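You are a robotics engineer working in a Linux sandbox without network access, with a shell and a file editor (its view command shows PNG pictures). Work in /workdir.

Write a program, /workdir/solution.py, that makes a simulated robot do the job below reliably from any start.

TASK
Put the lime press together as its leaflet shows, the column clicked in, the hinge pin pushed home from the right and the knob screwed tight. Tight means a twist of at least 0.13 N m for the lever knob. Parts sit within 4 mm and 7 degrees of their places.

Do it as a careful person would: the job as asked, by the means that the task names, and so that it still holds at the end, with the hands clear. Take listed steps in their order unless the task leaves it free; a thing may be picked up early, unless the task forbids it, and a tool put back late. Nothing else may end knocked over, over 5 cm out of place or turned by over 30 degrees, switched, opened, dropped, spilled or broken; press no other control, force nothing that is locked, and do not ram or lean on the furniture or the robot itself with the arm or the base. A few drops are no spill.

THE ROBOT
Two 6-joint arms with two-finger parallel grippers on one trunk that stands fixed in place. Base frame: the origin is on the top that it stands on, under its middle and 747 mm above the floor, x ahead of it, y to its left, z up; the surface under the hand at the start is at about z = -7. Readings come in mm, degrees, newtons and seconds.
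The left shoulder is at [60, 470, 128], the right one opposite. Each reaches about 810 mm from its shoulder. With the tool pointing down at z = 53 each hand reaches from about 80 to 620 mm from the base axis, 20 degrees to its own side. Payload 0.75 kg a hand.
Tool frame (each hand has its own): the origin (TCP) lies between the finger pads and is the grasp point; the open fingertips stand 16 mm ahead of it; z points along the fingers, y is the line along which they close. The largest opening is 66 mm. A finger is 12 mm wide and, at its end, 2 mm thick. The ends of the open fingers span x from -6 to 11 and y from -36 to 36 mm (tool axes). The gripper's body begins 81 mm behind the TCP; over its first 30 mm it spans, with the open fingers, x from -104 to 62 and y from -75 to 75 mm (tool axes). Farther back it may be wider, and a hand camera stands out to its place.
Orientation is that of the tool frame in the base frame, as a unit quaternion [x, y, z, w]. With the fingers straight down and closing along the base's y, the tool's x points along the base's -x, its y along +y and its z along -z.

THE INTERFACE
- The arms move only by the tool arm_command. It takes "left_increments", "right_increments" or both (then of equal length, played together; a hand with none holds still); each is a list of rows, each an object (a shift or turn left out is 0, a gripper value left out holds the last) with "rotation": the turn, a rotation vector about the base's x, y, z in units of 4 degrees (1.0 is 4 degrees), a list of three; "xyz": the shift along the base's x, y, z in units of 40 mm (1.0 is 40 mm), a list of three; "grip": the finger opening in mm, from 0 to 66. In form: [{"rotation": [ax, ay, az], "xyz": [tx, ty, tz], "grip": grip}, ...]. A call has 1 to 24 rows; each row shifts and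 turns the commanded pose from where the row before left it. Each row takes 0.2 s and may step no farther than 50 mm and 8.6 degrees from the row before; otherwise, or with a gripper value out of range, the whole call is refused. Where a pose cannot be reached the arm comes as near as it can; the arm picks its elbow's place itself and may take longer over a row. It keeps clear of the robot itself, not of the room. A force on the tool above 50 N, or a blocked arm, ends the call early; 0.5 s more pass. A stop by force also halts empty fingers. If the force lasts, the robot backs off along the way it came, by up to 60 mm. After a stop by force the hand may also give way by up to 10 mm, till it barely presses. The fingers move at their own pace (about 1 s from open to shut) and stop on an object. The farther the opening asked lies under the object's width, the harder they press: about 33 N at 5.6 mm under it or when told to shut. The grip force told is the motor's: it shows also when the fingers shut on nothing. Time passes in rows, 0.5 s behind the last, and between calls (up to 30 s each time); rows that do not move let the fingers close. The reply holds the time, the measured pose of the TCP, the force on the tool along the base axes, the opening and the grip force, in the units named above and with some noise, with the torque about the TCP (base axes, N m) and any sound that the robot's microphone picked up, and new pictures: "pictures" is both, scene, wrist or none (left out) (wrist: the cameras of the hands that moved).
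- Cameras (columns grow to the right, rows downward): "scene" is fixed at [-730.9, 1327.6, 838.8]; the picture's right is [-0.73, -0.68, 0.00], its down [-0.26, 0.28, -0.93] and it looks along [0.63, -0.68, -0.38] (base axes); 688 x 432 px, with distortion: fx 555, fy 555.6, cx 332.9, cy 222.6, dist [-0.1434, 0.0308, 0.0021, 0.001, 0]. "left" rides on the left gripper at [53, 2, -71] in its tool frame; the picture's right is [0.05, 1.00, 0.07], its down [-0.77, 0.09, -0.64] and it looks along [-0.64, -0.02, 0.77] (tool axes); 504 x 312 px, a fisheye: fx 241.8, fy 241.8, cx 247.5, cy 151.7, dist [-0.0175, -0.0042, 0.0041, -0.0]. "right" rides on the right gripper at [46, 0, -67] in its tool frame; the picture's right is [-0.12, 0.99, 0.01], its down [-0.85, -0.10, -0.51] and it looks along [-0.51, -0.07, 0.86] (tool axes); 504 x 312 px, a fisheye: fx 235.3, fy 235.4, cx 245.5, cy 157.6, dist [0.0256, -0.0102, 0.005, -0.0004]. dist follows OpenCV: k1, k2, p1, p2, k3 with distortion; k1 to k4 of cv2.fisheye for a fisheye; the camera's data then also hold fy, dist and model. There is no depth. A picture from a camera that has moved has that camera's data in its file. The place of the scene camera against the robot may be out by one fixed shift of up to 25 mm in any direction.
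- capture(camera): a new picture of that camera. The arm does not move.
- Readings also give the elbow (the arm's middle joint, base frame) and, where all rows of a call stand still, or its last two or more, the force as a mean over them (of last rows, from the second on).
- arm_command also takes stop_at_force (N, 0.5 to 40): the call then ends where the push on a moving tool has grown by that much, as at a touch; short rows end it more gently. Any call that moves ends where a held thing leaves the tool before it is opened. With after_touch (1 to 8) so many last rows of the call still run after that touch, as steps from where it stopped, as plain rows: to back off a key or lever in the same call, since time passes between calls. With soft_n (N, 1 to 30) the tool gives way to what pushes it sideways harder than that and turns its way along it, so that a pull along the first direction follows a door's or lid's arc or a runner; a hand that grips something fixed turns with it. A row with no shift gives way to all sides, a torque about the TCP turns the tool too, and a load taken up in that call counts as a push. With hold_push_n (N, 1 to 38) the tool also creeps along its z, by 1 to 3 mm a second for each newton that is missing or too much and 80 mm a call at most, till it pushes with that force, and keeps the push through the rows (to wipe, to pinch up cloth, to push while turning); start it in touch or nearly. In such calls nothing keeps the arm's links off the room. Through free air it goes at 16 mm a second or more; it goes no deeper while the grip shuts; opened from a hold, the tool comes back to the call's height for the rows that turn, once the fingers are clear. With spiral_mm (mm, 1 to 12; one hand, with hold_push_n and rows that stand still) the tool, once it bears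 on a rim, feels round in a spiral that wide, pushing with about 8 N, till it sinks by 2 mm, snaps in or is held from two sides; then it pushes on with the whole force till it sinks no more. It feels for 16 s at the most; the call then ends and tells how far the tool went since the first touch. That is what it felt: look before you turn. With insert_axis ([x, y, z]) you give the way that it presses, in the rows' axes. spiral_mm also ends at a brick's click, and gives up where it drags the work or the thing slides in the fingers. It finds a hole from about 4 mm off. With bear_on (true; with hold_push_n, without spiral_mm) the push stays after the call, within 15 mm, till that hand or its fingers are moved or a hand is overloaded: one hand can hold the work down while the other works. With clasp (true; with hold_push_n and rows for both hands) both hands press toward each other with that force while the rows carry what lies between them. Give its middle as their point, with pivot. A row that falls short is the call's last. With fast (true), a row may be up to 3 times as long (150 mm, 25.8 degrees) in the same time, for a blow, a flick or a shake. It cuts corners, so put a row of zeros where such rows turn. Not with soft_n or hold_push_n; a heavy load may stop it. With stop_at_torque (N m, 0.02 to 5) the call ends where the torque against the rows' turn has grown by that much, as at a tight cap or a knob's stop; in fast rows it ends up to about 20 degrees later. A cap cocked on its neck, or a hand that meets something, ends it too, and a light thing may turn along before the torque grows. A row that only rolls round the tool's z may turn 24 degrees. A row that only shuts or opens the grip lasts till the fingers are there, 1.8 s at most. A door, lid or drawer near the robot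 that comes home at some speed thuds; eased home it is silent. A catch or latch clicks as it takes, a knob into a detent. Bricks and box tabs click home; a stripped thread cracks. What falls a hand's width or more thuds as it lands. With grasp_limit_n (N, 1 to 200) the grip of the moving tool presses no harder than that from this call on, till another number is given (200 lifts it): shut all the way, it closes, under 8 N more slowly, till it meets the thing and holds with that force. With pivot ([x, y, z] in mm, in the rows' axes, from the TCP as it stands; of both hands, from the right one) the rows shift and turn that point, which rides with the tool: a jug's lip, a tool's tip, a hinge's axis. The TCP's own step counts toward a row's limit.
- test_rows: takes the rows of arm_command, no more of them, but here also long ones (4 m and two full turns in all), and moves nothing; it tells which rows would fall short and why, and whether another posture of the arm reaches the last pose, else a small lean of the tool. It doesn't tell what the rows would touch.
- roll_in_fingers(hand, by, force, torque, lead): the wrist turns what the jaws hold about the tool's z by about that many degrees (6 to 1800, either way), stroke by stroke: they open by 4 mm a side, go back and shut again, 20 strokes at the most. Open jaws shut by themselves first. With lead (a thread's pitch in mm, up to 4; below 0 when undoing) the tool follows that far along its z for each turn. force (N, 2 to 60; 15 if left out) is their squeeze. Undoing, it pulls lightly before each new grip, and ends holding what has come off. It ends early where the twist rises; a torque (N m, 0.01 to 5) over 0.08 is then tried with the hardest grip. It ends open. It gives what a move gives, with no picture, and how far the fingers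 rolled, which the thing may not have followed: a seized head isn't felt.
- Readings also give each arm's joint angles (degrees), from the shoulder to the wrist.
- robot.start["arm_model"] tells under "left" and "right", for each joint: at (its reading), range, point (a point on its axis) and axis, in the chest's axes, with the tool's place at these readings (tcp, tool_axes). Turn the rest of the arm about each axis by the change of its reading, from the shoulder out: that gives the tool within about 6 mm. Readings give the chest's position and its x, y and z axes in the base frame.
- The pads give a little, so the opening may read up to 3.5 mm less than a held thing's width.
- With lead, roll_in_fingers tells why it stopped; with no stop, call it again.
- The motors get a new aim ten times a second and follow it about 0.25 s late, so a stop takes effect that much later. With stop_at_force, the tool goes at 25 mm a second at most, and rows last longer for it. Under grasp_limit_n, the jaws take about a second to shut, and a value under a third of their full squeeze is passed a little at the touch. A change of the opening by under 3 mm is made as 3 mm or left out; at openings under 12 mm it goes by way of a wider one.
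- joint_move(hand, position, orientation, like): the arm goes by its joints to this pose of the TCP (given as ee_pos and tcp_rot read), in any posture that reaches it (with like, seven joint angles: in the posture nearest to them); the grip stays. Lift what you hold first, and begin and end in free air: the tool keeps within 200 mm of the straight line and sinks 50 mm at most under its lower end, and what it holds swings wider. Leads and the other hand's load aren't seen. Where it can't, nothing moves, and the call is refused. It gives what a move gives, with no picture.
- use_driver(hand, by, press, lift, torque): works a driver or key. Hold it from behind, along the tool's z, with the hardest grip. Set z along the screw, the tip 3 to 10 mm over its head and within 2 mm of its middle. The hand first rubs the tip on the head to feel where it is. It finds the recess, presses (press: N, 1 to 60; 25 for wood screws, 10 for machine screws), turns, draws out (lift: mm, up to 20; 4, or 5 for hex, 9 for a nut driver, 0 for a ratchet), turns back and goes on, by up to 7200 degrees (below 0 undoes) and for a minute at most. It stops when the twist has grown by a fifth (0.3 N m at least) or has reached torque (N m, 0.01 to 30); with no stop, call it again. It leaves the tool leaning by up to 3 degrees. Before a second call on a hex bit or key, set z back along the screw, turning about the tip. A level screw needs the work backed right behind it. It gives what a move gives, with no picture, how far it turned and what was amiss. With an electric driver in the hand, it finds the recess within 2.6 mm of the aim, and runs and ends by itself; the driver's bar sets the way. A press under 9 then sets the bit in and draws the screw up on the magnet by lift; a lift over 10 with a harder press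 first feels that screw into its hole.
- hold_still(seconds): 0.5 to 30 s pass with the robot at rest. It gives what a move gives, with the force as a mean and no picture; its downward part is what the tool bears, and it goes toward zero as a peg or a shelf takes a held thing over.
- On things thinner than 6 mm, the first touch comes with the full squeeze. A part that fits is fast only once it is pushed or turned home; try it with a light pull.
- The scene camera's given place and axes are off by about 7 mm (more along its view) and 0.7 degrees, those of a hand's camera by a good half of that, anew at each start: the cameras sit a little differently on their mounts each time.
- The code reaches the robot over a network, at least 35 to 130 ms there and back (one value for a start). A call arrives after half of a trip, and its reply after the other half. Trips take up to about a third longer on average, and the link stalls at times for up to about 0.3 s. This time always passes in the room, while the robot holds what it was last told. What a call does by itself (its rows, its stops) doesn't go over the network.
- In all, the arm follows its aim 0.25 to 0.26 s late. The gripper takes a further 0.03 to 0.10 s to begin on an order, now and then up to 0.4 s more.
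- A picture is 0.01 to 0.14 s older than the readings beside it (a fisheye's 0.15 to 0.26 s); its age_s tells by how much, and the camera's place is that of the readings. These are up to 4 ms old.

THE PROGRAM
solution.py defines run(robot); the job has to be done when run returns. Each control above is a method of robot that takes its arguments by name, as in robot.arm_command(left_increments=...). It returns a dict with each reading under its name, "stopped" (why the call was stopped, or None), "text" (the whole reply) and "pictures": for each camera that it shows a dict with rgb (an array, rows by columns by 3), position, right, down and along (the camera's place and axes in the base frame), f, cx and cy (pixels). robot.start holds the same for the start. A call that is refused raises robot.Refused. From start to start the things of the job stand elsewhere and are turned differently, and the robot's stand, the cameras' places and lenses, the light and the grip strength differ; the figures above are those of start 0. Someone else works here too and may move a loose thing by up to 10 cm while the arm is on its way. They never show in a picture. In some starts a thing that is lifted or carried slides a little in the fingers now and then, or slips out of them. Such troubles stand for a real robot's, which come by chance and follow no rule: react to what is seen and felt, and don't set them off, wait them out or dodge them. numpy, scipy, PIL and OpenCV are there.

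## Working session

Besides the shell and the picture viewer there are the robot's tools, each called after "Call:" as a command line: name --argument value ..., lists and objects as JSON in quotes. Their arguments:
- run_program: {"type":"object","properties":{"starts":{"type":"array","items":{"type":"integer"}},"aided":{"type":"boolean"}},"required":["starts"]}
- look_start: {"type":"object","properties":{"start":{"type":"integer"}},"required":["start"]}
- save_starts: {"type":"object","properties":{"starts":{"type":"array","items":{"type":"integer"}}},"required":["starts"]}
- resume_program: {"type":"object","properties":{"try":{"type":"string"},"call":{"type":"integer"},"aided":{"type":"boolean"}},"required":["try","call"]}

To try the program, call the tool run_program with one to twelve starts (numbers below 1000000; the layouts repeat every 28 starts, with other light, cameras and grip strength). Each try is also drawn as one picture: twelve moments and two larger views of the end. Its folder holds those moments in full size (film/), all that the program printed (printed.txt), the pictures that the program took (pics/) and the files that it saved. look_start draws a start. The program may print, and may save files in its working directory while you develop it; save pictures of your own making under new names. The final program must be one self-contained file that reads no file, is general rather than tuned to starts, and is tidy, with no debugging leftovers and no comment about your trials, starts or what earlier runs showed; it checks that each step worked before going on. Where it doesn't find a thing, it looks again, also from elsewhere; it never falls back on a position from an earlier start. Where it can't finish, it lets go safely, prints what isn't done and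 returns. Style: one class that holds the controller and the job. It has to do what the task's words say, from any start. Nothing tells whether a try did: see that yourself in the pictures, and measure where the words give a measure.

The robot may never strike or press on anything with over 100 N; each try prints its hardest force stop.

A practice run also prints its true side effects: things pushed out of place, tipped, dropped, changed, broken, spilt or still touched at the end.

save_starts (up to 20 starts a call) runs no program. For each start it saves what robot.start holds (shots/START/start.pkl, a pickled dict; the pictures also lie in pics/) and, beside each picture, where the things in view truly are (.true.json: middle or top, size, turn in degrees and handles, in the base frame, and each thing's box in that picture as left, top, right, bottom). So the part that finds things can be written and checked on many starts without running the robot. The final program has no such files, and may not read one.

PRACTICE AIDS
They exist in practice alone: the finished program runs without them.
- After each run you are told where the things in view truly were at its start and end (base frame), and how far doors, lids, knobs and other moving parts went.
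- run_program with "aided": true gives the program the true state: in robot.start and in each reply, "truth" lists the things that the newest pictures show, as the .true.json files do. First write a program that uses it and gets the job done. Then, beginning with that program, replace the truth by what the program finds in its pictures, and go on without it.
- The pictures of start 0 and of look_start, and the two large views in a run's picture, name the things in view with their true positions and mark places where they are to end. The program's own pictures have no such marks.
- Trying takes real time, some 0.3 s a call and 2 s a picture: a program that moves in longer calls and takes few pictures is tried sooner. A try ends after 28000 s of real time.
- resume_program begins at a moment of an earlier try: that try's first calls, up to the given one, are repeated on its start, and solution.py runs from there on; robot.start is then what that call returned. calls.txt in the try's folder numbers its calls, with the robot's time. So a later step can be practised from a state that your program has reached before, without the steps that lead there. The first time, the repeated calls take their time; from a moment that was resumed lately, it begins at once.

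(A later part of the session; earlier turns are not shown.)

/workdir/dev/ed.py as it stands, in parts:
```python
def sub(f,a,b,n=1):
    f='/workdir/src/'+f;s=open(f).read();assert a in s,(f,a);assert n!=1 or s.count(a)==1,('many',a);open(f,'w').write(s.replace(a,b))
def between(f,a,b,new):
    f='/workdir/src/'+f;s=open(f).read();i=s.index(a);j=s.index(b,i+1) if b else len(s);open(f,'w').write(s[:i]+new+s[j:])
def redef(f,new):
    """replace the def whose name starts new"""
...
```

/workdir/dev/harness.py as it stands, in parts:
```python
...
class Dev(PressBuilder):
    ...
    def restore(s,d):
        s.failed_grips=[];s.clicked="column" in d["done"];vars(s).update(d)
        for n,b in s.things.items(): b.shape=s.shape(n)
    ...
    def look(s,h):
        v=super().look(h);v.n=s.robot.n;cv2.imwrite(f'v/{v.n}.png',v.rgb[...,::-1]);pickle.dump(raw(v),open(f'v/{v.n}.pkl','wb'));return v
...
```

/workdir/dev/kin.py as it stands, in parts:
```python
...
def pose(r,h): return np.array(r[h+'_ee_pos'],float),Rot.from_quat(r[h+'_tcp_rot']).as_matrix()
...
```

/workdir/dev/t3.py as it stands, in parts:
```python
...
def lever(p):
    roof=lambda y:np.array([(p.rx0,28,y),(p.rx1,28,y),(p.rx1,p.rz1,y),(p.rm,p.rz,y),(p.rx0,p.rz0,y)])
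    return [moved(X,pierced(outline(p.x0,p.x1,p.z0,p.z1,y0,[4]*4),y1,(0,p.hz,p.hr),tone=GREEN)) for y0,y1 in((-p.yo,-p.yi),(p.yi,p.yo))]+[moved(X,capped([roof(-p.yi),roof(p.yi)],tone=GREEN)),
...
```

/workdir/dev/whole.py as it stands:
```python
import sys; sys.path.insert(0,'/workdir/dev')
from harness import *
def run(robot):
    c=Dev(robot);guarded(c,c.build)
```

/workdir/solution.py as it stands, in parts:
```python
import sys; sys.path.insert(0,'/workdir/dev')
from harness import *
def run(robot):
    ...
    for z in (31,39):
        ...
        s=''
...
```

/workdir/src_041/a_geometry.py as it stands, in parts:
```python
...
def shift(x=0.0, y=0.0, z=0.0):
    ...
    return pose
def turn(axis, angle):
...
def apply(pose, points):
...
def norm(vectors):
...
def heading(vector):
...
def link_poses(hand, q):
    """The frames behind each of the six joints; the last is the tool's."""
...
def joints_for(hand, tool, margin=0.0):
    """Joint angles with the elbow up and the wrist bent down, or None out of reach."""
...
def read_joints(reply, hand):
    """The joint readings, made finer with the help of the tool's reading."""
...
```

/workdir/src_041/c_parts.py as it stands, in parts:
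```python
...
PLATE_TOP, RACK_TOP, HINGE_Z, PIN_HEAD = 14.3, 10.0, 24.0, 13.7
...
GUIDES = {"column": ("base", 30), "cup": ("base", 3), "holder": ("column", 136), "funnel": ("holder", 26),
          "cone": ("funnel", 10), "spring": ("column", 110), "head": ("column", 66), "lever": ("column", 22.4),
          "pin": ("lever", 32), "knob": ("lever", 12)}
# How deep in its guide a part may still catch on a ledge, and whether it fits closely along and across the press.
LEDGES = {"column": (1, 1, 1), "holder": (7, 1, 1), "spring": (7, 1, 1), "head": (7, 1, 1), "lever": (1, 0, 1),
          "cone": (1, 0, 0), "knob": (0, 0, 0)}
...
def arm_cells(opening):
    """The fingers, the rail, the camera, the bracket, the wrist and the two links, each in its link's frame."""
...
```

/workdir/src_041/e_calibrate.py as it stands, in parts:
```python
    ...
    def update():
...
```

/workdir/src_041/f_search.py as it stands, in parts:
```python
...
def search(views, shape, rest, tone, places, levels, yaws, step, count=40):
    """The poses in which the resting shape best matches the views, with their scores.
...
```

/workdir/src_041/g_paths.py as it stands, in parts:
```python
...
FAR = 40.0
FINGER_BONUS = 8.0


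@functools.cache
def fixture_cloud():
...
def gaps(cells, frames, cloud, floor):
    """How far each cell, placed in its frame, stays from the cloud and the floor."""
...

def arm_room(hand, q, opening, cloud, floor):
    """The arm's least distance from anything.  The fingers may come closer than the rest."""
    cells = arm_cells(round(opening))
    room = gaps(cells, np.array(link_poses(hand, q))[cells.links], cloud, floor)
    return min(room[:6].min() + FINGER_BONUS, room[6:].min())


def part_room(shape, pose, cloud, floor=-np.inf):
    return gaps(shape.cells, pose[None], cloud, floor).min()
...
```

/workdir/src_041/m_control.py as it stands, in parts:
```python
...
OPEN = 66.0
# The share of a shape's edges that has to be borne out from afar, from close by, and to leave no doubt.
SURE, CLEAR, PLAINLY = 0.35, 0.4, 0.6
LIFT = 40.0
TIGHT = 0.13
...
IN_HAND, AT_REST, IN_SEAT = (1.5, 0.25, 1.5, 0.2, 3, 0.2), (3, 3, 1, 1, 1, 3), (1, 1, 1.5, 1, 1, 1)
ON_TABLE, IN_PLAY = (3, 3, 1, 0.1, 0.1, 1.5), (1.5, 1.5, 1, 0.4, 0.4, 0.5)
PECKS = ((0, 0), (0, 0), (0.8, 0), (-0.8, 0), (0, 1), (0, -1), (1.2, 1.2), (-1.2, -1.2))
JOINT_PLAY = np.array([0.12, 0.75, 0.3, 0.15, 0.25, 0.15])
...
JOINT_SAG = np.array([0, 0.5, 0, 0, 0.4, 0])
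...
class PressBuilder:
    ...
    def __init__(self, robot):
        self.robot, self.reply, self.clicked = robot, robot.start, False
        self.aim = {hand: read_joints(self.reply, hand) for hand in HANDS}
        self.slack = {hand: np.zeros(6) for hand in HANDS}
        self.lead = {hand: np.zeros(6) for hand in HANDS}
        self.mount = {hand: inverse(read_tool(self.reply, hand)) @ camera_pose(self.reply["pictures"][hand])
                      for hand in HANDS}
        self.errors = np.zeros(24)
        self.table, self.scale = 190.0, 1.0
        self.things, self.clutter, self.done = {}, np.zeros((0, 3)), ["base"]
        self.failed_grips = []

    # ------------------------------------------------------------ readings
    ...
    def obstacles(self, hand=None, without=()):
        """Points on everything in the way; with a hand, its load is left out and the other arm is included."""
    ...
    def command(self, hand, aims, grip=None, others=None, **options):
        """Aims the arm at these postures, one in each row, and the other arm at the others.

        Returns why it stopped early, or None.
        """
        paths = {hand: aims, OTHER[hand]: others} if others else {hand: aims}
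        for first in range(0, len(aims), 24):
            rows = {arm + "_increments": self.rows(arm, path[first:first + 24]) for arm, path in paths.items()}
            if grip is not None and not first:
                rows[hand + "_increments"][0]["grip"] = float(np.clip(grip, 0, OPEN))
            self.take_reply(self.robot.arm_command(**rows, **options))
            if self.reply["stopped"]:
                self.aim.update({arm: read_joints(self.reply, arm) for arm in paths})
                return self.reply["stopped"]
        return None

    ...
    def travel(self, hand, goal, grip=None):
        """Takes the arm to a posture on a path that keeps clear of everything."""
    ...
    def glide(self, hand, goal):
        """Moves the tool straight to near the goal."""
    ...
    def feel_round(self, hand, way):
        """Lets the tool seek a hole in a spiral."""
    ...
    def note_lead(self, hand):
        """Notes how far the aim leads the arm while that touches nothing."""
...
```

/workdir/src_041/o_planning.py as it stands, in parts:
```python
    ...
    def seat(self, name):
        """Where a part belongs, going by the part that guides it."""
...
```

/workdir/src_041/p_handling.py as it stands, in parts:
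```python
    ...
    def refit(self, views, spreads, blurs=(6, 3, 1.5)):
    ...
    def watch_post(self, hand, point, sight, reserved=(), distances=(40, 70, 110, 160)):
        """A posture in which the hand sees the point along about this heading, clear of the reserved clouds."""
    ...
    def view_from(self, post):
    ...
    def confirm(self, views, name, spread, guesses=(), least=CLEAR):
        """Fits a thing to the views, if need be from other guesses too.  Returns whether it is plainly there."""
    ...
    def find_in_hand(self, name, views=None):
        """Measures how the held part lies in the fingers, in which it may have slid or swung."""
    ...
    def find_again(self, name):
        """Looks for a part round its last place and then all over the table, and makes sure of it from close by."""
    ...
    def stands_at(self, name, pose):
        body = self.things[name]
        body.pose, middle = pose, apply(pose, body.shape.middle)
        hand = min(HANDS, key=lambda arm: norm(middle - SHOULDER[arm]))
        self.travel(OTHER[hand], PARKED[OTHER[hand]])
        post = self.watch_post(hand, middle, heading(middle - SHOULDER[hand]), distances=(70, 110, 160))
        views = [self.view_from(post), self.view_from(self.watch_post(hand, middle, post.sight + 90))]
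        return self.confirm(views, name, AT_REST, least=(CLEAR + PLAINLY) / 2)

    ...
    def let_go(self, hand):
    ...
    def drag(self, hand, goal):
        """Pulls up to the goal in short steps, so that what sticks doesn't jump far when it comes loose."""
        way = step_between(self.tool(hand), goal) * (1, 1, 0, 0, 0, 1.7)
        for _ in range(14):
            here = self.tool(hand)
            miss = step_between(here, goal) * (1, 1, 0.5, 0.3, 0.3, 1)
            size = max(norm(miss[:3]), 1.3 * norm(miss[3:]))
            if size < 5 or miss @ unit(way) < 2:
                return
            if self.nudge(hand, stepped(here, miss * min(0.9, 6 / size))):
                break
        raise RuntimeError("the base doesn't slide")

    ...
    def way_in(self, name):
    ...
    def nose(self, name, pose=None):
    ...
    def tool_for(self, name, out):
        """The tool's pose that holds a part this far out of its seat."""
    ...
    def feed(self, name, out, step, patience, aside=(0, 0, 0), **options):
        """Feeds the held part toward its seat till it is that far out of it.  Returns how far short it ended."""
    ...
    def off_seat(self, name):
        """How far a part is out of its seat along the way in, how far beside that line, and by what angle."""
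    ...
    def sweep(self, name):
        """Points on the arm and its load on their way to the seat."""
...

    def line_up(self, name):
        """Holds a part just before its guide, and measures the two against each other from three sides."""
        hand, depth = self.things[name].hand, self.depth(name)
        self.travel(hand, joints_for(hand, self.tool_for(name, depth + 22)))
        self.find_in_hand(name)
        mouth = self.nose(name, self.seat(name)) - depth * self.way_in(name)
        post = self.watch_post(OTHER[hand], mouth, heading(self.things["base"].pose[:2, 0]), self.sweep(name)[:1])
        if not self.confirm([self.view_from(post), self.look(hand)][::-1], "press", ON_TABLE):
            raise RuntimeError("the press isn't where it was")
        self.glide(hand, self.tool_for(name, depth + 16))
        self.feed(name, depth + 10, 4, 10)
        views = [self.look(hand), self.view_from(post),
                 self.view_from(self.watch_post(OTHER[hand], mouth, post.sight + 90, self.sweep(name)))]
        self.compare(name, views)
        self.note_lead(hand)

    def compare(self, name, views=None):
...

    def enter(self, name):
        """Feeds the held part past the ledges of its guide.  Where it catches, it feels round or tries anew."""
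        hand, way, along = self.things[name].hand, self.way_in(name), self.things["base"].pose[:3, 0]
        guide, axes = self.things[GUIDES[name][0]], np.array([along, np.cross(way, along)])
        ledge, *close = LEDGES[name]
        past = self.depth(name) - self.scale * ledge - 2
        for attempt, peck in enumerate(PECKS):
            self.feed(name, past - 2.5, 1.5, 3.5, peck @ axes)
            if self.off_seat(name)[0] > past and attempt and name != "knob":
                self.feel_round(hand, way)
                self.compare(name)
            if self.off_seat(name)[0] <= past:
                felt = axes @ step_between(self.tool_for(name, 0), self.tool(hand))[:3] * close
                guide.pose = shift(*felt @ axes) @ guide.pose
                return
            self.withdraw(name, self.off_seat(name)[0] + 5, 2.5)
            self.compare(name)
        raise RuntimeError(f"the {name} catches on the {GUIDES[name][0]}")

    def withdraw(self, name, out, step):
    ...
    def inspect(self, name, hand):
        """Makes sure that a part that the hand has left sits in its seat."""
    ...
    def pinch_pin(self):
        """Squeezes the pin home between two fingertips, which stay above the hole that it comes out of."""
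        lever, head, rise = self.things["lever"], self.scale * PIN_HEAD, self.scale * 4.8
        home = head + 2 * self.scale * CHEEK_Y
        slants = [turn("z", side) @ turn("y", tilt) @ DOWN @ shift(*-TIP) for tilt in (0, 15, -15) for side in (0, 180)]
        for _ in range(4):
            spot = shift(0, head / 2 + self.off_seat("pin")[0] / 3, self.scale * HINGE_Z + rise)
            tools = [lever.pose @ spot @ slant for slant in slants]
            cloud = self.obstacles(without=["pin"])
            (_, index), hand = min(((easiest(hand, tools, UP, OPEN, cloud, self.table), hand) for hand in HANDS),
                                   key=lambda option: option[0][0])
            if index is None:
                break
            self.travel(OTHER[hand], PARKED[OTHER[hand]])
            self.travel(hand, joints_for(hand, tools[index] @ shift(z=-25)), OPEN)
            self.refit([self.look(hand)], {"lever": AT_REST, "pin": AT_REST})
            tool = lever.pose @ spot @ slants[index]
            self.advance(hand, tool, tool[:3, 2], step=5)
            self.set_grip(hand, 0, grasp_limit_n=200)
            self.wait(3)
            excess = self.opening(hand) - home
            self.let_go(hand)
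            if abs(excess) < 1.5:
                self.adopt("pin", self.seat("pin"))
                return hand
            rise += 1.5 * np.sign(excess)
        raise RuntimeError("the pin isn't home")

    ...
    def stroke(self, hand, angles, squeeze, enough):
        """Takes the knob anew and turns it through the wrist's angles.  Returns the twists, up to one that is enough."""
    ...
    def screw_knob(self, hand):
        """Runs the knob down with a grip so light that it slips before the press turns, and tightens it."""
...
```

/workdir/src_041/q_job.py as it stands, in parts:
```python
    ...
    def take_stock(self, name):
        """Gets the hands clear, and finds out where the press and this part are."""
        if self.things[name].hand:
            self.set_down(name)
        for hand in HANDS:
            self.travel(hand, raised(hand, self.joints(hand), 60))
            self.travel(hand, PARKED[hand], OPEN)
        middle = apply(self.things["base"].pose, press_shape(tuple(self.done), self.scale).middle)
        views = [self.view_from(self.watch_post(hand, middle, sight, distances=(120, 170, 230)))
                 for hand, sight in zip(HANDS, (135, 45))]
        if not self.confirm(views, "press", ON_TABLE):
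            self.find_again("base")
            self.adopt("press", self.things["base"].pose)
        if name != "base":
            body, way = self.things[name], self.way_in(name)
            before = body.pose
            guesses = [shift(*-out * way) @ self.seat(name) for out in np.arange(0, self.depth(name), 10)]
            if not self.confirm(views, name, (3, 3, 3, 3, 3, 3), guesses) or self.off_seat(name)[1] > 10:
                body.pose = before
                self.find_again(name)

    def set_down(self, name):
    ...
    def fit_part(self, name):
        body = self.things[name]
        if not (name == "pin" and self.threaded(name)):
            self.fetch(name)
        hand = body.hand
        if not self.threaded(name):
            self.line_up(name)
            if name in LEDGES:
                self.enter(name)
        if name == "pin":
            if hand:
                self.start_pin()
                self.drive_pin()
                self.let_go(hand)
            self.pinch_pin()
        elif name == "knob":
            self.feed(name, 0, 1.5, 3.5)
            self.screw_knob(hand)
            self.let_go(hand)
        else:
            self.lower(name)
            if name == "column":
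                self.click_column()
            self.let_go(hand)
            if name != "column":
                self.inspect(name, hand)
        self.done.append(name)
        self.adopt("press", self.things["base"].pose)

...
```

```bash
cd /workdir/dev && sed -i -E "s/ribs = [0-9]+ \* np.log/ribs = 20 * np.log/" ../src/d_fit.py && python3 - <<'E'
from ed import *
# 1 compare from both posts
redef('p_handling.py','''
    def line_up(self, name):
        """Holds a part just before its guide, and picks two posts from which the other hand watches."""
        hand, depth = self.things[name].hand, self.depth(name)
        self.travel(hand, joints_for(hand, self.tool_for(name, depth + 22)))
        self.find_in_hand(name)
        mouth = self.nose(name, self.seat(name)) - depth * self.way_in(name)
        post = self.watch_post(OTHER[hand], mouth, heading(self.things["base"].pose[:2, 0]), self.sweep(name)[:1])
        if not self.confirm([self.view_from(post), self.look(hand)][::-1], "press", ON_TABLE):
            raise RuntimeError("the press isn't where it was")
        self.glide(hand, self.tool_for(name, depth + 16))
        self.feed(name, depth + 10, 4, 10)
        self.posts = [post, self.watch_post(OTHER[hand], mouth, post.sight + 90, self.sweep(name))]
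        self.compare(name)
        self.note_lead(hand)
''')
redef('p_handling.py','''
    def compare(self, name):
        """Measures a held part against its guide from three sides."""
        hand = self.things[name].hand
        cloud = self.obstacles(OTHER[hand])
        posts = [post for post in self.posts if arm_room(post.hand, post.posture, OPEN, cloud, self.table) > 16]
        views = [self.look(hand), *map(self.view_from, posts)]
        if not self.find_in_hand(name, views):
            raise RuntimeError(f"the {name} doesn't show in the fingers")
        self.refit(views, {name: IN_HAND, "press": ON_TABLE}, (6, 3, 2))
        self.refit(views, {name: IN_HAND, GUIDES[name][0]: IN_PLAY}, (2, 1, 0.7))
''')
sub('m_control.py','        self.failed_grips = []\n','        self.failed_grips, self.posts = [], []\n')
# 2 second ledge
sub('c_parts.py','"holder": (7, 1, 1), "spring": (7, 1, 1), "head": (7, 1, 1)','"holder": (14, 1, 1), "spring": (14, 1, 1), "head": (14, 1, 1)')
sub('m_control.py','PECKS = ((0, 0), (0, 0), (0.8, 0), (-0.8, 0), (0, 1), (0, -1), (1.2, 1.2), (-1.2, -1.2))','PECKS = ((0, 0), (0, 0), (0.8, 0), (-0.8, 0), (0, 0), (0, 1), (0, -1), (1.4, 0), (-1.4, 0))')
sub('p_handling.py','''            if self.off_seat(name)[0] > past and attempt and name != "knob":
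                self.feel_round(hand, way)
                self.compare(name)
''','''            if self.off_seat(name)[0] > past and attempt % 2 and name != "knob":
                self.feel_round(hand, way)
                self.compare(name)
                self.feed(name, past - 2.5, 1.5, 3.5, steer=0.2)
''')
sub('p_handling.py','self.withdraw(name, self.off_seat(name)[0] + 5, 2.5)','self.withdraw(name, self.off_seat(name)[0] + 4, 2.5)')
# 3 lead after a stop
sub('m_control.py','''                self.aim.update({arm: read_joints(self.reply, arm) for arm in paths})
''','''                for arm in paths:
                    self.aim[arm], self.lead[arm] = read_joints(self.reply, arm), -JOINT_SAG
''')
# 4 pinch_pin
sub('p_handling.py','''        slants = [turn("z", side) @ turn("y", tilt) @ DOWN @ shift(*-TIP) for tilt in (0, 15, -15) for side in (0, 180)]
        for _ in range(4):
            spot = shift(0, head / 2 + self.off_seat("pin")[0] / 3, self.scale * HINGE_Z + rise)
            tools = [lever.pose @ spot @ slant for slant in slants]
            cloud = self.obstacles(without=["pin"])
''','''        for _ in range(4):
            spot = shift(0, head / 2 + self.off_seat("pin")[0] / 3, self.scale * HINGE_Z)
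            grips = [spot @ turn("y", tilt) @ shift(z=rise) @ turn("z", side) @ DOWN @ shift(*-TIP)
                     for tilt in range(-45, 46, 15) for side in (0, 180)]
            tools, cloud = [lever.pose @ grip for grip in grips], self.obstacles(without=["pin"])
''')
sub('p_handling.py','tool = lever.pose @ spot @ slants[index]','tool = lever.pose @ grips[index]')
# 5 own foot
redef('g_paths.py','''
def arm_room(hand, q, opening, cloud, floor):
    """The arm's least distance from anything.  The fingers may come closer than the rest, except to its own foot."""
    cells, links = arm_cells(round(opening)), np.array(link_poses(hand, q))
    room = gaps(cells, links[cells.links], cloud, floor)
    from_foot = np.abs(apply(links[-1], KNUCKLES) - SHOULDER[hand] * (1, 1, 0)) - (22, 23, 31)
    return min(room[:6].min() + FINGER_BONUS, room[6:].min(), norm(np.maximum(from_foot, 0)).min() - FOOT_GUARD)
''')
sub('g_paths.py','FINGER_BONUS = 8.0\n','''FINGER_BONUS = 8.0
# The robot by itself keeps these points of a hand well away from the arm's foot.
KNUCKLES, FOOT_GUARD = np.linspace((0, -34, -28), (0, 34, -28), 5), 114.0
''')
# 6 take_stock
sub('q_job.py','''            body, way = self.things[name], self.way_in(name)
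            before = body.pose
            guesses = [shift(*-out * way) @ self.seat(name) for out in np.arange(0, self.depth(name), 10)]
            if not self.confirm(views, name, (3, 3, 3, 3, 3, 3), guesses) or self.off_seat(name)[1] > 10:
                body.pose = before
                self.find_again(name)
''','''            body, way = self.things[name], self.way_in(name)
            before, near = body.pose, self.off_seat(name)[1] < 30
            guesses = [shift(*-out * way) @ self.seat(name) for out in np.arange(0, self.depth(name), 10)]
            if not (near and self.confirm(views, name, LOOSE, guesses, BEYOND_DOUBT) and self.off_seat(name)[1] < 10):
                body.pose = before
                self.find_again(name)
''')
sub('m_control.py','''# The share of a shape's edges that has to be borne out from afar, from close by, and to leave no doubt.
SURE, CLEAR, PLAINLY = 0.35, 0.4, 0.6''','''# The share of a shape's edges that has to be borne out from afar, from close by, after a mishap, and to end a search.
SURE, CLEAR, BEYOND_DOUBT, PLAINLY = 0.35, 0.4, 0.5, 0.6''')
sub('m_control.py','ON_TABLE, IN_PLAY = (3, 3, 1, 0.1, 0.1, 1.5), (1.5, 1.5, 1, 0.4, 0.4, 0.5)','ON_TABLE, IN_PLAY, LOOSE = (3, 3, 1, 0.1, 0.1, 1.5), (1.5, 1.5, 1, 0.4, 0.4, 0.5), (3, 3, 3, 3, 3, 3)')
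sub('p_handling.py','least=(CLEAR + PLAINLY) / 2','least=BEYOND_DOUBT')
E
sed -i 's/s.failed_grips=\[\];s.clicked/s.failed_grips=[];s.posts=[];s.clicked/' harness.py
for s in 39 29 37 40; do grep -h stroke ../runs/041_start$s/log.txt | tail -3 | sed 's/  */ /g'; echo; done; cat t11.py; ls ../runs/041_start39 | head -30; grep -i -E "knob|tight|turn" ../runs/041_start39/*.txt | grep -v "^../runs/041_start39/log\|calls.txt" | head
```

```text
929 stroke [ 0.03 -0.02 0.02 0.05 0.07 0.05]
940 stroke [0.01 0.04 0.03 0.14]
963 stroke [0.12 0.13 0.11 0.2 0.23 0.21 0.2 0.24 0.19 0.23 0.26 0.32]

907 stroke [0.02 0.02 0.02 0.01 0.01 0.07]
923 stroke [0.03 0.02 0.03 0.04 0.23]
933 stroke [0.24 0.37 0.43]

920 stroke [ 0.03 0.01 0.04 -0.01 0.07 0.03]
937 stroke [-0. 0.03 0.01 0.04 0.02 0.14]
959 stroke [0.21 0.15 0.19 0.25 0.18 0.2 0.26 0.33 0.35 0.38 0.35 0.32]

1160 stroke [0.01 0.04 0.03 0.07 0.02 0.01]
1176 stroke [ 0.01 0.03 -0.03 0.02 -0. 0.22]
1198 stroke [0.1 0.32 0.33 0.26 0.31 0.27 0.26 0.24 0.25 0.28 0.3 0.3 ]

from lib import *
for k in map(int,sys.argv[1:]):
    c,T=true_world(k);t=time.time();s=c.site_for_press();P=s.path[-1];o=f'{k} t{time.time()-t:.0f} {P[0,3]:.0f},{P[1,3]:.0f},{heading(P[:2,0]):.0f} n{len(s.path)} c{s.cost:.0f} '
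    for n in s.blocking:
        m=c.move_aside(n,P,s.path);o+=f'[{n}:{m.hand[0]}{m.cost:.0f}]' if m else f'[{n} NONE]'
        if m: c.things[n].pose=m.goal
    c.things['base'].pose=P
    for n in SEATS:
        cl=c.obstacles(without=[n]);W=c.ways(n,c.things[n].pose,cl);m=c.best_move(n,W,c.seat(n),cl,True,c.fitting_cost(n,P,None)+DETOUR[n]+1);o+=f' {n[:3]}:'
        if not m:
            a=c.move_aside(n,P);o+=f'({a.hand[0]}{a.cost:.0f})' if a else ''
            if a: m=c.best_move(n,c.ways(n,a.goal,cl),c.seat(n),cl,True)
        o+=f'{m.hand[0]}{m.cost:.0f}' if m else f'NONE({len(W)})';c.things[n].pose=c.seat(n)
    print(o,f'T{time.time()-t:.0f}',flush=True)
calls.pkl
calls.txt
film
film.png
log.txt
pics
printed.txt
solution.py
state_159.pkl
state_222.pkl
state_270.pkl
state_355.pkl
state_409.pkl
state_466.pkl
state_54.pkl
state_559.pkl
state_648.pkl
state_711.pkl
state_801.pkl
state_93.pkl
state_column_159.pkl
state_column_lined_193.pkl
state_column_taken_173.pkl
state_cone_409.pkl
state_cone_lined_442.pkl
state_cone_taken_424.pkl
state_cup_222.pkl
state_cup_lined_253.pkl
state_cup_taken_235.pkl
state_end.pkl
```

```bash
cd /workdir/dev && python3 - <<'E'
from ed import *
between('p_handling.py','    def line_up(self, name):','    def enter(self, name):','''    def side_post(self, name, earlier=None):
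        """A post for the other hand to watch a held part meet its guide, or a second one out of the part's way."""
        mouth = self.nose(name, self.seat(name)) - min(self.depth(name), self.off_seat(name)[0]) * self.way_in(name)
        sight = earlier.sight + 90 if earlier else heading(self.things["base"].pose[:2, 0])
        return self.watch_post(OTHER[self.things[name].hand], mouth, sight, self.sweep(name)[:None if earlier else 1])

    def line_up(self, name):
        """Holds a part just before its guide."""
        hand, depth = self.things[name].hand, self.depth(name)
        self.travel(hand, joints_for(hand, self.tool_for(name, depth + 22)))
        self.find_in_hand(name)
        if not self.confirm([self.look(hand), self.view_from(self.side_post(name))], "press", ON_TABLE):
            raise RuntimeError("the press isn't where it was")
        self.glide(hand, self.tool_for(name, depth + 16))
        self.feed(name, depth + 10, 4, 10)
        self.compare(name)
        self.note_lead(hand)

    def compare(self, name):
        """Measures a held part against its guide from three sides."""
        post = self.side_post(name)
        views = [self.look(self.things[name].hand), self.view_from(post), self.view_from(self.side_post(name, post))]
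        if not self.find_in_hand(name, views):
            raise RuntimeError(f"the {name} doesn't show in the fingers")
        self.refit(views, {name: IN_HAND, "press": ON_TABLE}, (6, 3, 2))
        self.refit(views, {name: IN_HAND, GUIDES[name][0]: IN_PLAY}, (2, 1, 0.7))

''')
sub('m_control.py','        self.failed_grips, self.posts = [], []\n','        self.failed_grips = []\n')
sub('p_handling.py','''        for _ in range(14):
            if self.stroke(hand, np.linspace(-165, 165, 7), 10, 0.1)[-1] > 0.1:
                twists = self.stroke(hand, np.arange(0, 25, 2), 18, 3 * TIGHT)
                if max(twists) > 3 * TIGHT or sorted(twists)[-3] > 1.5 * TIGHT:
                    return
''','''        squeeze = 20
        for count in range(14):
            if self.stroke(hand, np.linspace(-165, 165, 7), 10, 0.1)[-1] > 0.1 or count > 8:
                twists = self.stroke(hand, np.arange(0, 25, 2), squeeze, 3 * TIGHT)
                if max(twists) > 3 * TIGHT or sorted(twists)[-3] > 1.8 * TIGHT:
                    return
                squeeze += 5
''')
sub('q_job.py','''            self.screw_knob(hand)
            self.let_go(hand)
''','''            self.screw_knob(hand)
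            self.let_go(hand)
            self.travel(OTHER[hand], self.watch_post(OTHER[hand], body.pose[:3, 3], 90).posture)
            self.inspect(name, hand)
''')
E
timeout 560 python3 t11.py 6 3 5 26 10 & timeout 560 python3 t11.py 15 25 0 2 4; wait
```

```text
6 t19 340,26,-85 n10 c26  col:l1 cup:r0 hol:r1 fun:l6 con:r3 spr:(r7)r1 hea:r3 lev:l2 pin:l2 kno:r1 T21
15 t32 290,45,-71 n18 c22  col:l1 cup:r0 hol:r1 fun:l3 con:r3 spr:l0 hea:(r9)l0 lev:l0 pin:l3 kno:r1 T36
3 t31 314,-68,158 n3 c25  col:l1 cup:r0 hol:r4 fun:l2 con:r3 spr:l1 hea:r1 lev:l1 pin:(l3)r4 kno:r3 T60
25 t30 221,-43,-56 n16 c31  col:l0 cup:r0 hol:r4 fun:r5 con:r3 spr:r1 hea:(r8)r0 lev:r2 pin:(l8)l1 kno:r0 T48
5 t27 222,-143,-14 n12 c19  col:l2 cup:r1 hol:r1 fun:r2 con:r6 spr:r1 hea:r0 lev:r1 pin:l2 kno:r0 T29
0 t23 200,29,-135 n8 c26  col:l1 cup:r0 hol:r4 fun:l3 con:r3 spr:r1 hea:r0 lev:l1 pin:(l14)r2 kno:(l0)r0 T42
2 t12 342,-12,-81 n25 c22 [cone:r2] col:l0 cup:r0 hol:r3 fun:r2 con:r3 spr:l1 hea:r1 lev:l1 pin:l2 kno:r0 T16
26 t22 117,-175,102 n33 c32 [cup:r0] col:l0 cup:r1 hol:(r10)r2 fun:l2 con:r4 spr:r1 hea:r0 lev:r0 pin:(l10)r1 kno:r0 T50
4 t36 247,6,-82 n13 c25  col:l1 cup:r0 hol:r2 fun:r4 con:r3 spr:r1 hea:(r1)r0 lev:(l1)l1 pin:l2 kno:r0 T39
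10 t24 277,-81,159 n11 c22  col:l1 cup:r1 hol:(r10)r1 fun:l2 con:r3 spr:r2 hea:r1 lev:l1 pin:(l3)r2 kno:r0 T53
```

```bash
cd /workdir && cp dev/whole.py solution.py && df -h /workdir | tail -1
```

```text
/dev/vda        252G  3.4G   78G   5% /
```

Call:
run_program --starts '[34,42,28,30,31,32,33,35]' --aided true

```text
start 34: the program ran to its end; ended at 1905 s after 1425 calls; force stops 0; side effects: none; picture: runs/045_start34/film.png
truly, at the start (base frame, mm): lime press base middle [344.0, -84.0, 35.0], turned -85.0 degrees; steel juice cup middle [193.0, -68.0, 17.0], turned 150.0 degrees; funnel holder middle [272.0, -248.0, 5.0], turned -93.0 degrees; press funnel middle [549.0, 165.0, 11.0], turned 99.0 degrees; strainer cone middle [10.0, -181.0, 10.0], turned -119.0 degrees; return spring middle [195.0, -443.0, 14.0], turned 80.0 degrees; press head middle [335.0, -363.0, 8.0], turned -87.0 degrees; press lever middle [393.0, 144.0, 26.0], turned 68.0 degrees; hinge pin middle [459.0, 215.0, 4.0], turned 87.0 degrees; press column middle [489.0, 165.0, 85.0], turned 70.0 degrees; lever knob middle [239.0, 48.0, 7.0], turned -89.0 degrees; press parts rack middle [409.0, 151.0, 12.0], turned -110.0 degrees; lime press leaflet middle [561.0, -326.0, 125.0], turned -91.0 degrees; green clay cup middle [341.0, 409.0, 19.0], turned -128.0 degrees
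truly, at the end (base frame, mm): lime press base middle [301.0, -16.0, 35.0], turned 14.0 degrees; steel juice cup middle [307.0, -39.0, 28.0], turned 119.0 degrees; funnel holder middle [300.0, -11.0, 90.0], turned 14.0 degrees; press funnel middle [306.0, -39.0, 80.0], turned 75.0 degrees; strainer cone middle [306.0, -39.0, 106.0], turned -133.0 degrees; return spring middle [289.0, 32.0, 126.0], turned 11.0 degrees; press head middle [299.0, -8.0, 163.0], turned 14.0 degrees; press lever middle [190.0, 32.0, 2.0], turned 70.0 degrees; hinge pin middle [235.0, 133.0, 1.0], turned 60.0 degrees; press column middle [289.0, 33.0, 131.0], turned 14.0 degrees; lever knob middle [153.0, 57.0, 7.0], turned -102.0 degrees; green clay cup middle [341.0, 409.0, 19.0], turned -128.0 degrees; yellow clay cup middle [287.0, 520.0, 19.0], turned -100.0 degrees; blue clay cup middle [366.0, 493.0, 19.0], turned -119.0 degrees; lime press leaflet middle [561.0, -326.0, 125.0], turned -91.0 degrees; press parts rack middle [409.0, 152.0, 12.0], turned -110.0 degrees

start 42: the program ran to its end; ended at 1177 s after 954 calls; force stops 0; side effects: none; picture: runs/045_start42/film.png
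truly, at the start (base frame, mm): lime press base middle [368.0, -56.0, 39.0], turned -4.0 degrees; steel juice cup middle [257.0, -185.0, 21.0], turned 92.0 degrees; funnel holder middle [406.0, -246.0, 8.0], turned -152.0 degrees; press funnel middle [195.0, 139.0, 14.0], turned 122.0 degrees; strainer cone middle [185.0, -76.0, 13.0], turned -65.0 degrees; return spring middle [94.0, -243.0, 17.0], turned 138.0 degrees; press head middle [357.0, -441.0, 11.0], turned 20.0 degrees; press lever middle [507.0, 27.0, 20.0], turned -19.0 degrees; hinge pin middle [313.0, 332.0, 4.0], turned 121.0 degrees; press column middle [443.0, 213.0, 91.0], turned -84.0 degrees; lever knob middle [215.0, 55.0, 10.0], turned -41.0 degrees; press parts rack middle [377.0, 161.0, 15.0], turned -81.0 degrees; lime press leaflet middle [612.0, -333.0, 136.0], turned -95.0 degrees
truly, at the end (base frame, mm): lime press base middle [365.0, -56.0, 39.0], turned -2.0 degrees; steel juice cup middle [365.0, -81.0, 32.0], turned 117.0 degrees; funnel holder middle [366.0, -52.0, 97.0], turned -2.0 degrees; press funnel middle [365.0, -82.0, 86.0], turned 85.0 degrees; strainer cone middle [364.0, -83.0, 114.0], turned -116.0 degrees; return spring middle [368.0, -5.0, 135.0], turned -150.0 degrees; press head middle [366.0, -49.0, 173.0], turned -2.0 degrees; press lever middle [364.0, -80.0, 215.0], turned -3.0 degrees; hinge pin middle [371.0, -5.0, 216.0], turned -1.0 degrees; press column middle [367.0, -4.0, 139.0], turned 178.0 degrees; lever knob middle [361.0, -157.0, 241.0], turned -92.0 degrees; green clay cup middle [327.0, 469.0, 23.0], turned -95.0 degrees; yellow clay cup middle [265.0, 575.0, 23.0], turned -150.0 degrees; blue clay cup middle [454.0, 516.0, 23.0], turned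 -132.0 degrees; lime press leaflet middle [612.0, -333.0, 136.0], turned -95.0 degrees; press parts rack middle [377.0, 162.0, 15.0], turned -81.0 degrees

start 28: the program ran to its end; ended at 1255 s after 855 calls; force stops 0; side effects: none; picture: runs/045_start28/film.png
truly, at the start (base frame, mm): lime press base middle [247.0, -92.0, 38.0], turned -75.0 degrees; steel juice cup middle [512.0, -79.0, 19.0], turned 71.0 degrees; funnel holder middle [301.0, -384.0, 6.0], turned -107.0 degrees; press funnel middle [502.0, 65.0, 12.0], turned -128.0 degrees; strainer cone middle [376.0, -2.0, 11.0], turned -55.0 degrees; return spring middle [328.0, -288.0, 16.0], turned 102.0 degrees; press head middle [474.0, -242.0, 9.0], turned -104.0 degrees; press lever middle [638.0, 182.0, 18.0], turned 17.0 degrees; hinge pin middle [355.0, 202.0, 12.0], turned 65.0 degrees; press column middle [451.0, 203.0, 90.0], turned 75.0 degrees; lever knob middle [209.0, 163.0, 8.0], turned -103.0 degrees; press parts rack middle [369.0, 181.0, 13.0], turned -105.0 degrees; lime press leaflet middle [664.0, -245.0, 131.0], turned -89.0 degrees; green clay cup middle [352.0, 447.0, 18.0], turned -132.0 degrees
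truly, at the end (base frame, mm): lime press base middle [165.0, -6.0, 38.0], turned -43.0 degrees; steel juice cup middle [147.0, -24.0, 30.0], turned 116.0 degrees; funnel holder middle [169.0, -3.0, 95.0], turned -43.0 degrees; press funnel middle [148.0, -25.0, 84.0], turned -116.0 degrees; strainer cone middle [148.0, -25.0, 112.0], turned -9.0 degrees; return spring middle [200.0, 31.0, 133.0], turned -145.0 degrees; press head middle [276.0, -99.0, 9.0], turned -29.0 degrees; press lever middle [638.0, 182.0, 18.0], turned 17.0 degrees; hinge pin middle [353.0, 204.0, 12.0], turned 66.0 degrees; press column middle [201.0, 32.0, 138.0], turned -43.0 degrees; green clay cup middle [352.0, 447.0, 18.0], turned -132.0 degrees; yellow clay cup middle [305.0, 555.0, 18.0], turned -98.0 degrees; blue clay cup middle [386.0, 574.0, 18.0], turned -68.0 degrees; press parts rack middle [369.0, 183.0, 13.0], turned -104.0 degrees

start 30: the program ran to its end; ended at 2628 s after 1851 calls; force stops 0; side effects: none; picture: runs/045_start30/film.png
truly, at the start (base frame, mm): lime press base middle [458.0, -62.0, 36.0], turned -171.0 degrees; steel juice cup middle [477.0, -298.0, 17.0], turned 171.0 degrees; funnel holder middle [314.0, -238.0, 5.0], turned 133.0 degrees; press funnel middle [212.0, -43.0, 11.0], turned -8.0 degrees; strainer cone middle [318.0, -71.0, 10.0], turned -80.0 degrees; return spring middle [128.0, -104.0, 14.0], turned -162.0 degrees; press head middle [357.0, -426.0, 8.0], turned 175.0 degrees; press lever middle [533.0, 118.0, 17.0], turned 81.0 degrees; hinge pin middle [228.0, 41.0, 11.0], turned -22.0 degrees; press column middle [384.0, 158.0, 87.0], turned 98.0 degrees; lever knob middle [154.0, 71.0, 7.0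], turned 145.0 degrees; press parts rack middle [319.0, 107.0, 12.0], turned -82.0 degrees; green clay cup middle [304.0, 358.0, 19.0], turned -85.0 degrees; lime press leaflet middle [675.0, -312.0, 127.0], turned -86.0 degrees
truly, at the end (base frame, mm): lime press base middle [349.0, -60.0, 36.0], turned 9.0 degrees; steel juice cup middle [353.0, -85.0, 29.0], turned -154.0 degrees; funnel holder middle [349.0, -56.0, 92.0], turned 9.0 degrees; press funnel middle [355.0, -86.0, 82.0], turned 8.0 degrees; strainer cone middle [355.0, -87.0, 109.0], turned -162.0 degrees; return spring middle [342.0, -11.0, 129.0], turned -125.0 degrees; press head middle [348.0, -53.0, 167.0], turned 9.0 degrees; press lever middle [348.0, -83.0, 208.0], turned 5.0 degrees; hinge pin middle [345.0, -10.0, 209.0], turned 6.0 degrees; press column middle [342.0, -10.0, 134.0], turned 9.0 degrees; lever knob middle [355.0, -159.0, 233.0], turned -71.0 degrees; green clay cup middle [304.0, 358.0, 19.0], turned -85.0 degrees; yellow clay cup middle [220.0, 469.0, 19.0], turned -53.0 degrees; blue clay cup middle [391.0, 480.0, 19.0], turned -42.0 degrees

start 31: the program ran to its end; ended at 1476 s after 1069 calls; force stops 0; side effects: none; picture: runs/045_start31/film.png
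truly, at the start (base frame, mm): lime press base middle [255.0, -73.0, 37.0], turned -92.0 degrees; steel juice cup middle [82.0, -281.0, 19.0], turned 86.0 degrees; funnel holder middle [346.0, -231.0, 7.0], turned -72.0 degrees; press funnel middle [148.0, 222.0, 11.0], turned -25.0 degrees; strainer cone middle [196.0, -366.0, 12.0], turned 127.0 degrees; return spring middle [191.0, -211.0, 16.0], turned -123.0 degrees; press head middle [332.0, -408.0, 10.0], turned -73.0 degrees; press lever middle [499.0, -26.0, 18.0], turned -127.0 degrees; hinge pin middle [379.0, 160.0, 3.0], turned 124.0 degrees; press column middle [304.0, 162.0, 87.0], turned 89.0 degrees; lever knob middle [124.0, -67.0, 9.0], turned 91.0 degrees; blue clay cup middle [372.0, 481.0, 21.0], turned -127.0 degrees; yellow clay cup middle [290.0, 502.0, 21.0], turned -98.0 degrees; green clay cup middle [293.0, 368.0, 21.0], turned -56.0 degrees; deck rest middle [405.0, 703.0, 0.0], turned 80.0 degrees; lime press leaflet middle [533.0, -368.0, 135.0], turned -95.0 degrees
truly, at the end (base frame, mm): lime press base middle [208.0, -59.0, 37.0], turned -103.0 degrees; steel juice cup middle [184.0, -53.0, 30.0], turned -31.0 degrees; funnel holder middle [213.0, -59.0, 93.0], turned -103.0 degrees; press funnel middle [184.0, -53.0, 83.0], turned 103.0 degrees; strainer cone middle [193.0, -51.0, 103.0], turned 102.0 degrees; return spring middle [257.0, -70.0, 129.0], turned 61.0 degrees; press head middle [216.0, -60.0, 166.0], turned -103.0 degrees; press lever middle [186.0, -51.0, 206.0], turned -105.0 degrees; hinge pin middle [256.0, -73.0, 208.0], turned -104.0 degrees; press column middle [257.0, -70.0, 134.0], turned 77.0 degrees; lever knob middle [114.0, -31.0, 232.0],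 turned 76.0 degrees; green clay cup middle [293.0, 368.0, 21.0], turned -56.0 degrees; yellow clay cup middle [290.0, 502.0, 21.0], turned -98.0 degrees; blue clay cup middle [372.0, 481.0, 21.0], turned -127.0 degrees; lime press leaflet middle [533.0, -368.0, 135.0], turned -95.0 degrees; press parts rack middle [233.0, 123.0, 14.0], turned -90.0 degrees

start 32: the program ran to its end; ended at 1670 s after 1337 calls; force stops 0; side effects: none; picture: runs/045_start32/film.png
truly, at the start (base frame, mm): lime press base middle [350.0, -57.0, 36.0], turned -102.0 degrees; steel juice cup middle [107.0, -114.0, 17.0], turned 133.0 degrees; funnel holder middle [354.0, -247.0, 5.0], turned -134.0 degrees; press funnel middle [195.0, 188.0, 11.0], turned -73.0 degrees; strainer cone middle [152.0, -301.0, 10.0], turned -80.0 degrees; return spring middle [177.0, -216.0, 14.0], turned 150.0 degrees; press head middle [373.0, -368.0, 8.0], turned 107.0 degrees; press lever middle [533.0, 129.0, 17.0], turned -50.0 degrees; hinge pin middle [368.0, 125.0, 11.0], turned 130.0 degrees; press column middle [418.0, 148.0, 88.0], turned 68.0 degrees; lever knob middle [147.0, 2.0, 7.0], turned -104.0 degrees; blue clay cup middle [431.0, 477.0, 16.0], turned -62.0 degrees; yellow clay cup middle [339.0, 542.0, 16.0], turned -37.0 degrees; green clay cup middle [352.0, 382.0, 16.0], turned -113.0 degrees; lime press leaflet middle [561.0, -386.0, 127.0], turned -97.0 degrees; deck rest middle [430.0, 734.0, -3.0], turned -102.0 degrees
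truly, at the end (base frame, mm): lime press base middle [245.0, -95.0, 36.0], turned 22.0 degrees; steel juice cup middle [255.0, -118.0, 29.0], turned 83.0 degrees; funnel holder middle [242.0, -91.0, 94.0], turned 21.0 degrees; press funnel middle [253.0, -120.0, 84.0], turned -78.0 degrees; strainer cone middle [252.0, -120.0, 111.0], turned -142.0 degrees; return spring middle [225.0, -46.0, 130.0], turned -74.0 degrees; press head middle [242.0, -88.0, 169.0], turned 21.0 degrees; press lever middle [248.0, -118.0, 210.0], turned 17.0 degrees; hinge pin middle [229.0, -46.0, 211.0], turned 20.0 degrees; press column middle [226.0, -47.0, 135.0], turned 21.0 degrees; lever knob middle [271.0, -192.0, 236.0], turned -44.0 degrees; green clay cup middle [352.0, 382.0, 16.0], turned -113.0 degrees; yellow clay cup middle [339.0, 542.0, 16.0], turned -37.0 degrees; blue clay cup middle [431.0, 477.0, 16.0], turned -62.0 degrees; lime press leaflet middle [561.0, -386.0, 127.0], turned -97.0 degrees

start 33: the program ran to its end; ended at 2589 s after 1649 calls; force stops 0; side effects: none; picture: runs/045_start33/film.png
truly, at the start (base frame, mm): lime press base middle [400.0, -262.0, 36.0], turned 176.0 degrees; steel juice cup middle [119.0, -194.0, 19.0], turned 87.0 degrees; funnel holder middle [503.0, -73.0, 7.0], turned -27.0 degrees; press funnel middle [180.0, 32.0, 13.0], turned -166.0 degrees; strainer cone middle [149.0, -342.0, 12.0], turned 21.0 degrees; return spring middle [332.0, -425.0, 16.0], turned 101.0 degrees; press head middle [430.0, -470.0, 10.0], turned 25.0 degrees; press lever middle [326.0, -43.0, 18.0], turned 100.0 degrees; hinge pin middle [261.0, 136.0, 4.0], turned -9.0 degrees; press column middle [476.0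, 135.0, 83.0], turned 98.0 degrees; lever knob middle [204.0, -45.0, 9.0], turned -150.0 degrees; blue clay cup middle [335.0, 459.0, 20.0], turned -139.0 degrees; green clay cup middle [342.0, 311.0, 20.0], turned -78.0 degrees; deck rest middle [380.0, 633.0, 1.0], turned -95.0 degrees; yellow clay cup middle [182.0, 387.0, 20.0], turned -137.0 degrees; tasting carrier leaflet middle [593.0, 675.0, 126.0], turned -90.0 degrees
truly, at the end (base frame, mm): lime press base middle [252.0, -165.0, 36.0], turned 80.0 degrees; steel juice cup middle [275.0, -168.0, 29.0], turned 136.0 degrees; funnel holder middle [248.0, -164.0, 88.0], turned 81.0 degrees; press funnel middle [276.0, -170.0, 78.0], turned 141.0 degrees; strainer cone middle [276.0, -170.0, 103.0], turned -64.0 degrees; return spring middle [206.0, -157.0, 122.0], turned 167.0 degrees; press head middle [246.0, -164.0, 156.0], turned 80.0 degrees; press lever middle [273.0, -169.0, 194.0], turned 80.0 degrees; hinge pin middle [207.0, -154.0, 195.0], turned 80.0 degrees; press column middle [206.0, -157.0, 126.0], turned 81.0 degrees; lever knob middle [204.0, -45.0, 9.0], turned -150.0 degrees; blue clay cup middle [335.0, 459.0, 20.0], turned -139.0 degrees; green clay cup middle [342.0, 311.0, 20.0], turned -78.0 degrees; yellow clay cup middle [182.0, 387.0, 20.0], turned -137.0 degrees; deck rest middle [380.0, 633.0, 1.0], turned -95.0 degrees

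start 35: the program ran to its end; ended at 2197 s after 1556 calls; force stops 0; side effects: none; picture: runs/045_start35/film.png
truly, at the start (base frame, mm): lime press base middle [349.0, -48.0, 39.0], turned -98.0 degrees; steel juice cup middle [201.0, -142.0, 20.0], turned 109.0 degrees; funnel holder middle [420.0, -200.0, 8.0], turned -83.0 degrees; press funnel middle [467.0, 222.0, 14.0], turned 89.0 degrees; strainer cone middle [71.0, -87.0, 13.0], turned 50.0 degrees; return spring middle [327.0, -360.0, 17.0], turned 38.0 degrees; press head middle [439.0, -304.0, 11.0], turned -93.0 degrees; press lever middle [510.0, 28.0, 20.0], turned -20.0 degrees; hinge pin middle [278.0, 271.0, 4.0], turned -10.0 degrees; press column middle [392.0, 196.0, 89.0], turned 99.0 degrees; lever knob middle [165.0, -13.0, 10.0], turned -137.0 degrees; press parts rack middle [323.0, 151.0, 15.0], turned -87.0 degrees; lime press leaflet middle [607.0, -357.0, 118.0], turned -89.0 degrees; green clay cup middle [318.0, 409.0, 20.0], turned -80.0 degrees
truly, at the end (base frame, mm): lime press base middle [326.0, -54.0, 39.0], turned -14.0 degrees; steel juice cup middle [320.0, -79.0, 31.0], turned 49.0 degrees; funnel holder middle [328.0, -50.0, 95.0], turned -14.0 degrees; press funnel middle [322.0, -79.0, 84.0], turned 150.0 degrees; strainer cone middle [322.0, -79.0, 111.0], turned -13.0 degrees; return spring middle [339.0, -6.0, 131.0], turned -11.0 degrees; press head middle [329.0, -47.0, 169.0], turned -14.0 degrees; press lever middle [402.0, -112.0, 5.0], turned -114.0 degrees; hinge pin middle [338.0, -5.0, 210.0], turned -17.0 degrees; press column middle [339.0, -5.0, 136.0], turned -14.0 degrees; lever knob middle [165.0, -13.0,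 10.0], turned -137.0 degrees; green clay cup middle [318.0, 409.0, 20.0], turned -80.0 degrees; yellow clay cup middle [270.0, 530.0, 20.0], turned -108.0 degrees; blue clay cup middle [410.0, 505.0, 20.0], turned -111.0 degrees; press parts rack middle [323.0, 151.0, 15.0], turned -86.0 degrees; lime press leaflet middle [607.0, -357.0, 118.0], turned -89.0 degrees
```

```bash
cd /workdir; dev/sm 045
```

```text
045_start28: scale 1.0 table -7.3 bas57 hol70 hea62 lea66 rac68 col71 lev64 cup61 fun56 con69 spr57 pin60 kno84|site [202.3 31.2] -134.3 [] 8 24.7|164 HEARD snap|col169|cup220|hol313|fun369|con425|spr512|516 !! the head isn't where it was.|570 !! the right arm can't reach its place.|640 STOPl the arm was blocked|640 !! the left arm was stopped: stopped in row 6 (left hand): the arm was blocked|705 STOPl the arm was blocked|705 !! the left arm was stopped: stopped in row 6 (left hand): the arm was blocked|770 STOPl the arm was blocked|770 !! the left arm was stopped: stopped in row 6 (left hand): the arm was blocked|837 STOPl the arm was blocked|837 !! Giving up, as the left arm was stopped: stopped in row 6 (left hand): the arm was blocked|== end call 855 t 1255.4 cpu 107|
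045_start30: scale 1.0 table -11.8 bas66 hol68 hea62 lea78 rac67 col68 lev60 cup55 fun51 con70 spr37 pin69 kno83|site [337.1 -11.9] -80.7 ['cone'] 26 21.7|287 HEARD snap|col292|cup341|hol428|fun480|con554|spr640|hea721|lev787|pin879|1151 !! the knob is off its seat.|1290 !! the knob is nowhere to be seen.|1430 !! the knob is nowhere to be seen.|1570 !! the knob is nowhere to be seen.|1710 !! the knob is nowhere to be seen.|1850 !! Giving up, as the knob is nowhere to be seen. Not fitted: knob|== end call 1851 t 2627.8 cpu 202|
045_start31: scale 1.0 table -4.6 bas71 hol69 hea64 lea71 rac68 col69 lev62 cup58 con75 spr55 pin70 kno83 fun49|site [258.5 -56.1] 168.2 ['knob'] 7 28.2|171 HEARD snap|col177|cup229|hol316|328 !! the fingers have missed the funnel.|fun419|con476|spr560|hea652|lev713|717 !! the pin isn't where it was.|pin891|kno1067|1067 !! The lime press is put together.|== end call 1069 t 1476.1 cpu 167|
045_start32: scale 1.0 table -8.7 bas64 hol70 hea63 lea71 rac66 col64 lev60 cup66 fun57 con74 spr61 pin69 kno83|site [204.2 -61.4] -62.0 [] 18 22.8|132 !! the base doesn't slide.|site [223.3 -51.1] -64.6 [] 5 21.0|255 HEARD snap|col260|cup311|hol403|fun462|con518|spr603|hea698|lev795|pin891|1100 !! the knob catches on the lever.|kno1335|1335 !! The lime press is put together.|== end call 1337 t 1670.0 cpu 164|
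045_start33: scale 0.9 table -6.8 bas44 hol67 hea58 lea71 rac64 col66 lev61 cup52 fun51 con70 spr53 pin70 kno81|site [208.6 -147.4] -12.9 [] 13 19.1|173 HEARD snap|col178|cup229|hol332|fun390|con448|spr531|hea603|lev667|811 !! the pin isn't home.|974 !! the pin is nowhere to be seen.|1146 !! the pin is nowhere to be seen.|1309 !! the pin is nowhere to be seen.|1479 !! the pin is nowhere to be seen.|1648 !! Giving up, as the pin is nowhere to be seen. Not fitted: pin, knob|== end call 1649 t 2588.8 cpu 164|
045_start34: scale 1.0 table -5.6 bas72 hol67 hea63 lea71 rac63 col68 lev58 cup59 fun46 con63 spr50 pin61 kno83|site [281.2 38.5] -74.9 ['knob'] 11 26.5|214 HEARD snap|col219|cup271|hol360|fun414|con468|spr568|633 STOPr it sank|hea657|lev718|792 STOPl the arm was blocked|870 !! the pin isn't home.|902 !! the press isn't where it was.|905 HEARD thud|1026 STOPl the arm was blocked|1034 !! the pin doesn't go in.|1117 !! the press isn't where it was.|1198 !! the press isn't where it was.|1390 STOPl the arm was blocked|1398 !! Giving up, as the pin doesn't go in. Not fitted: pin, knob|== end call 1425 t 1905.2 cpu 186|
045_start35: scale 1.0 table -6.0 bas71 hol71 hea62 lea71 rac67 col66 lev65 cup65 fun52 con68 spr54 pin70 kno84|site [313.6 -7.8] -88.0 [] 11 20.5|158 HEARD snap|col163|cup215|hol315|fun370|con430|434 !! the spring isn't where it was.|549 !! the spring is off its seat.|spr582|644 STOPr it sank|hea665|lev723|795 STOPr the arm was blocked (hand on something outside)|803 !! the pin doesn't go in.|967 STOPr the arm was blocked|975 !! the pin doesn't go in.|1225 !! the pin isn't home.|1303 !! the pin isn't home.|1481 !! the pin is nowhere to be seen.|1555 !! Giving up, as the pin isn't home. Not fitted: pin, knob|== end call 1556 t 2196.6 cpu 195|
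045_start42: scale 1.0 table -6.5 bas58 hol73 hea63 lea72 rac70 col70 lev65 cup68 fun59 con78 spr60 pin70 kno84|site [374.2 -5.2] -93.9 [] 1 13.2|119 HEARD snap|col124|cup175|hol271|fun325|con380|spr485|hea645|lev706|pin799|kno952|952 !! The lime press is put together.|== end call 954 t 1177.5 cpu 93|
```

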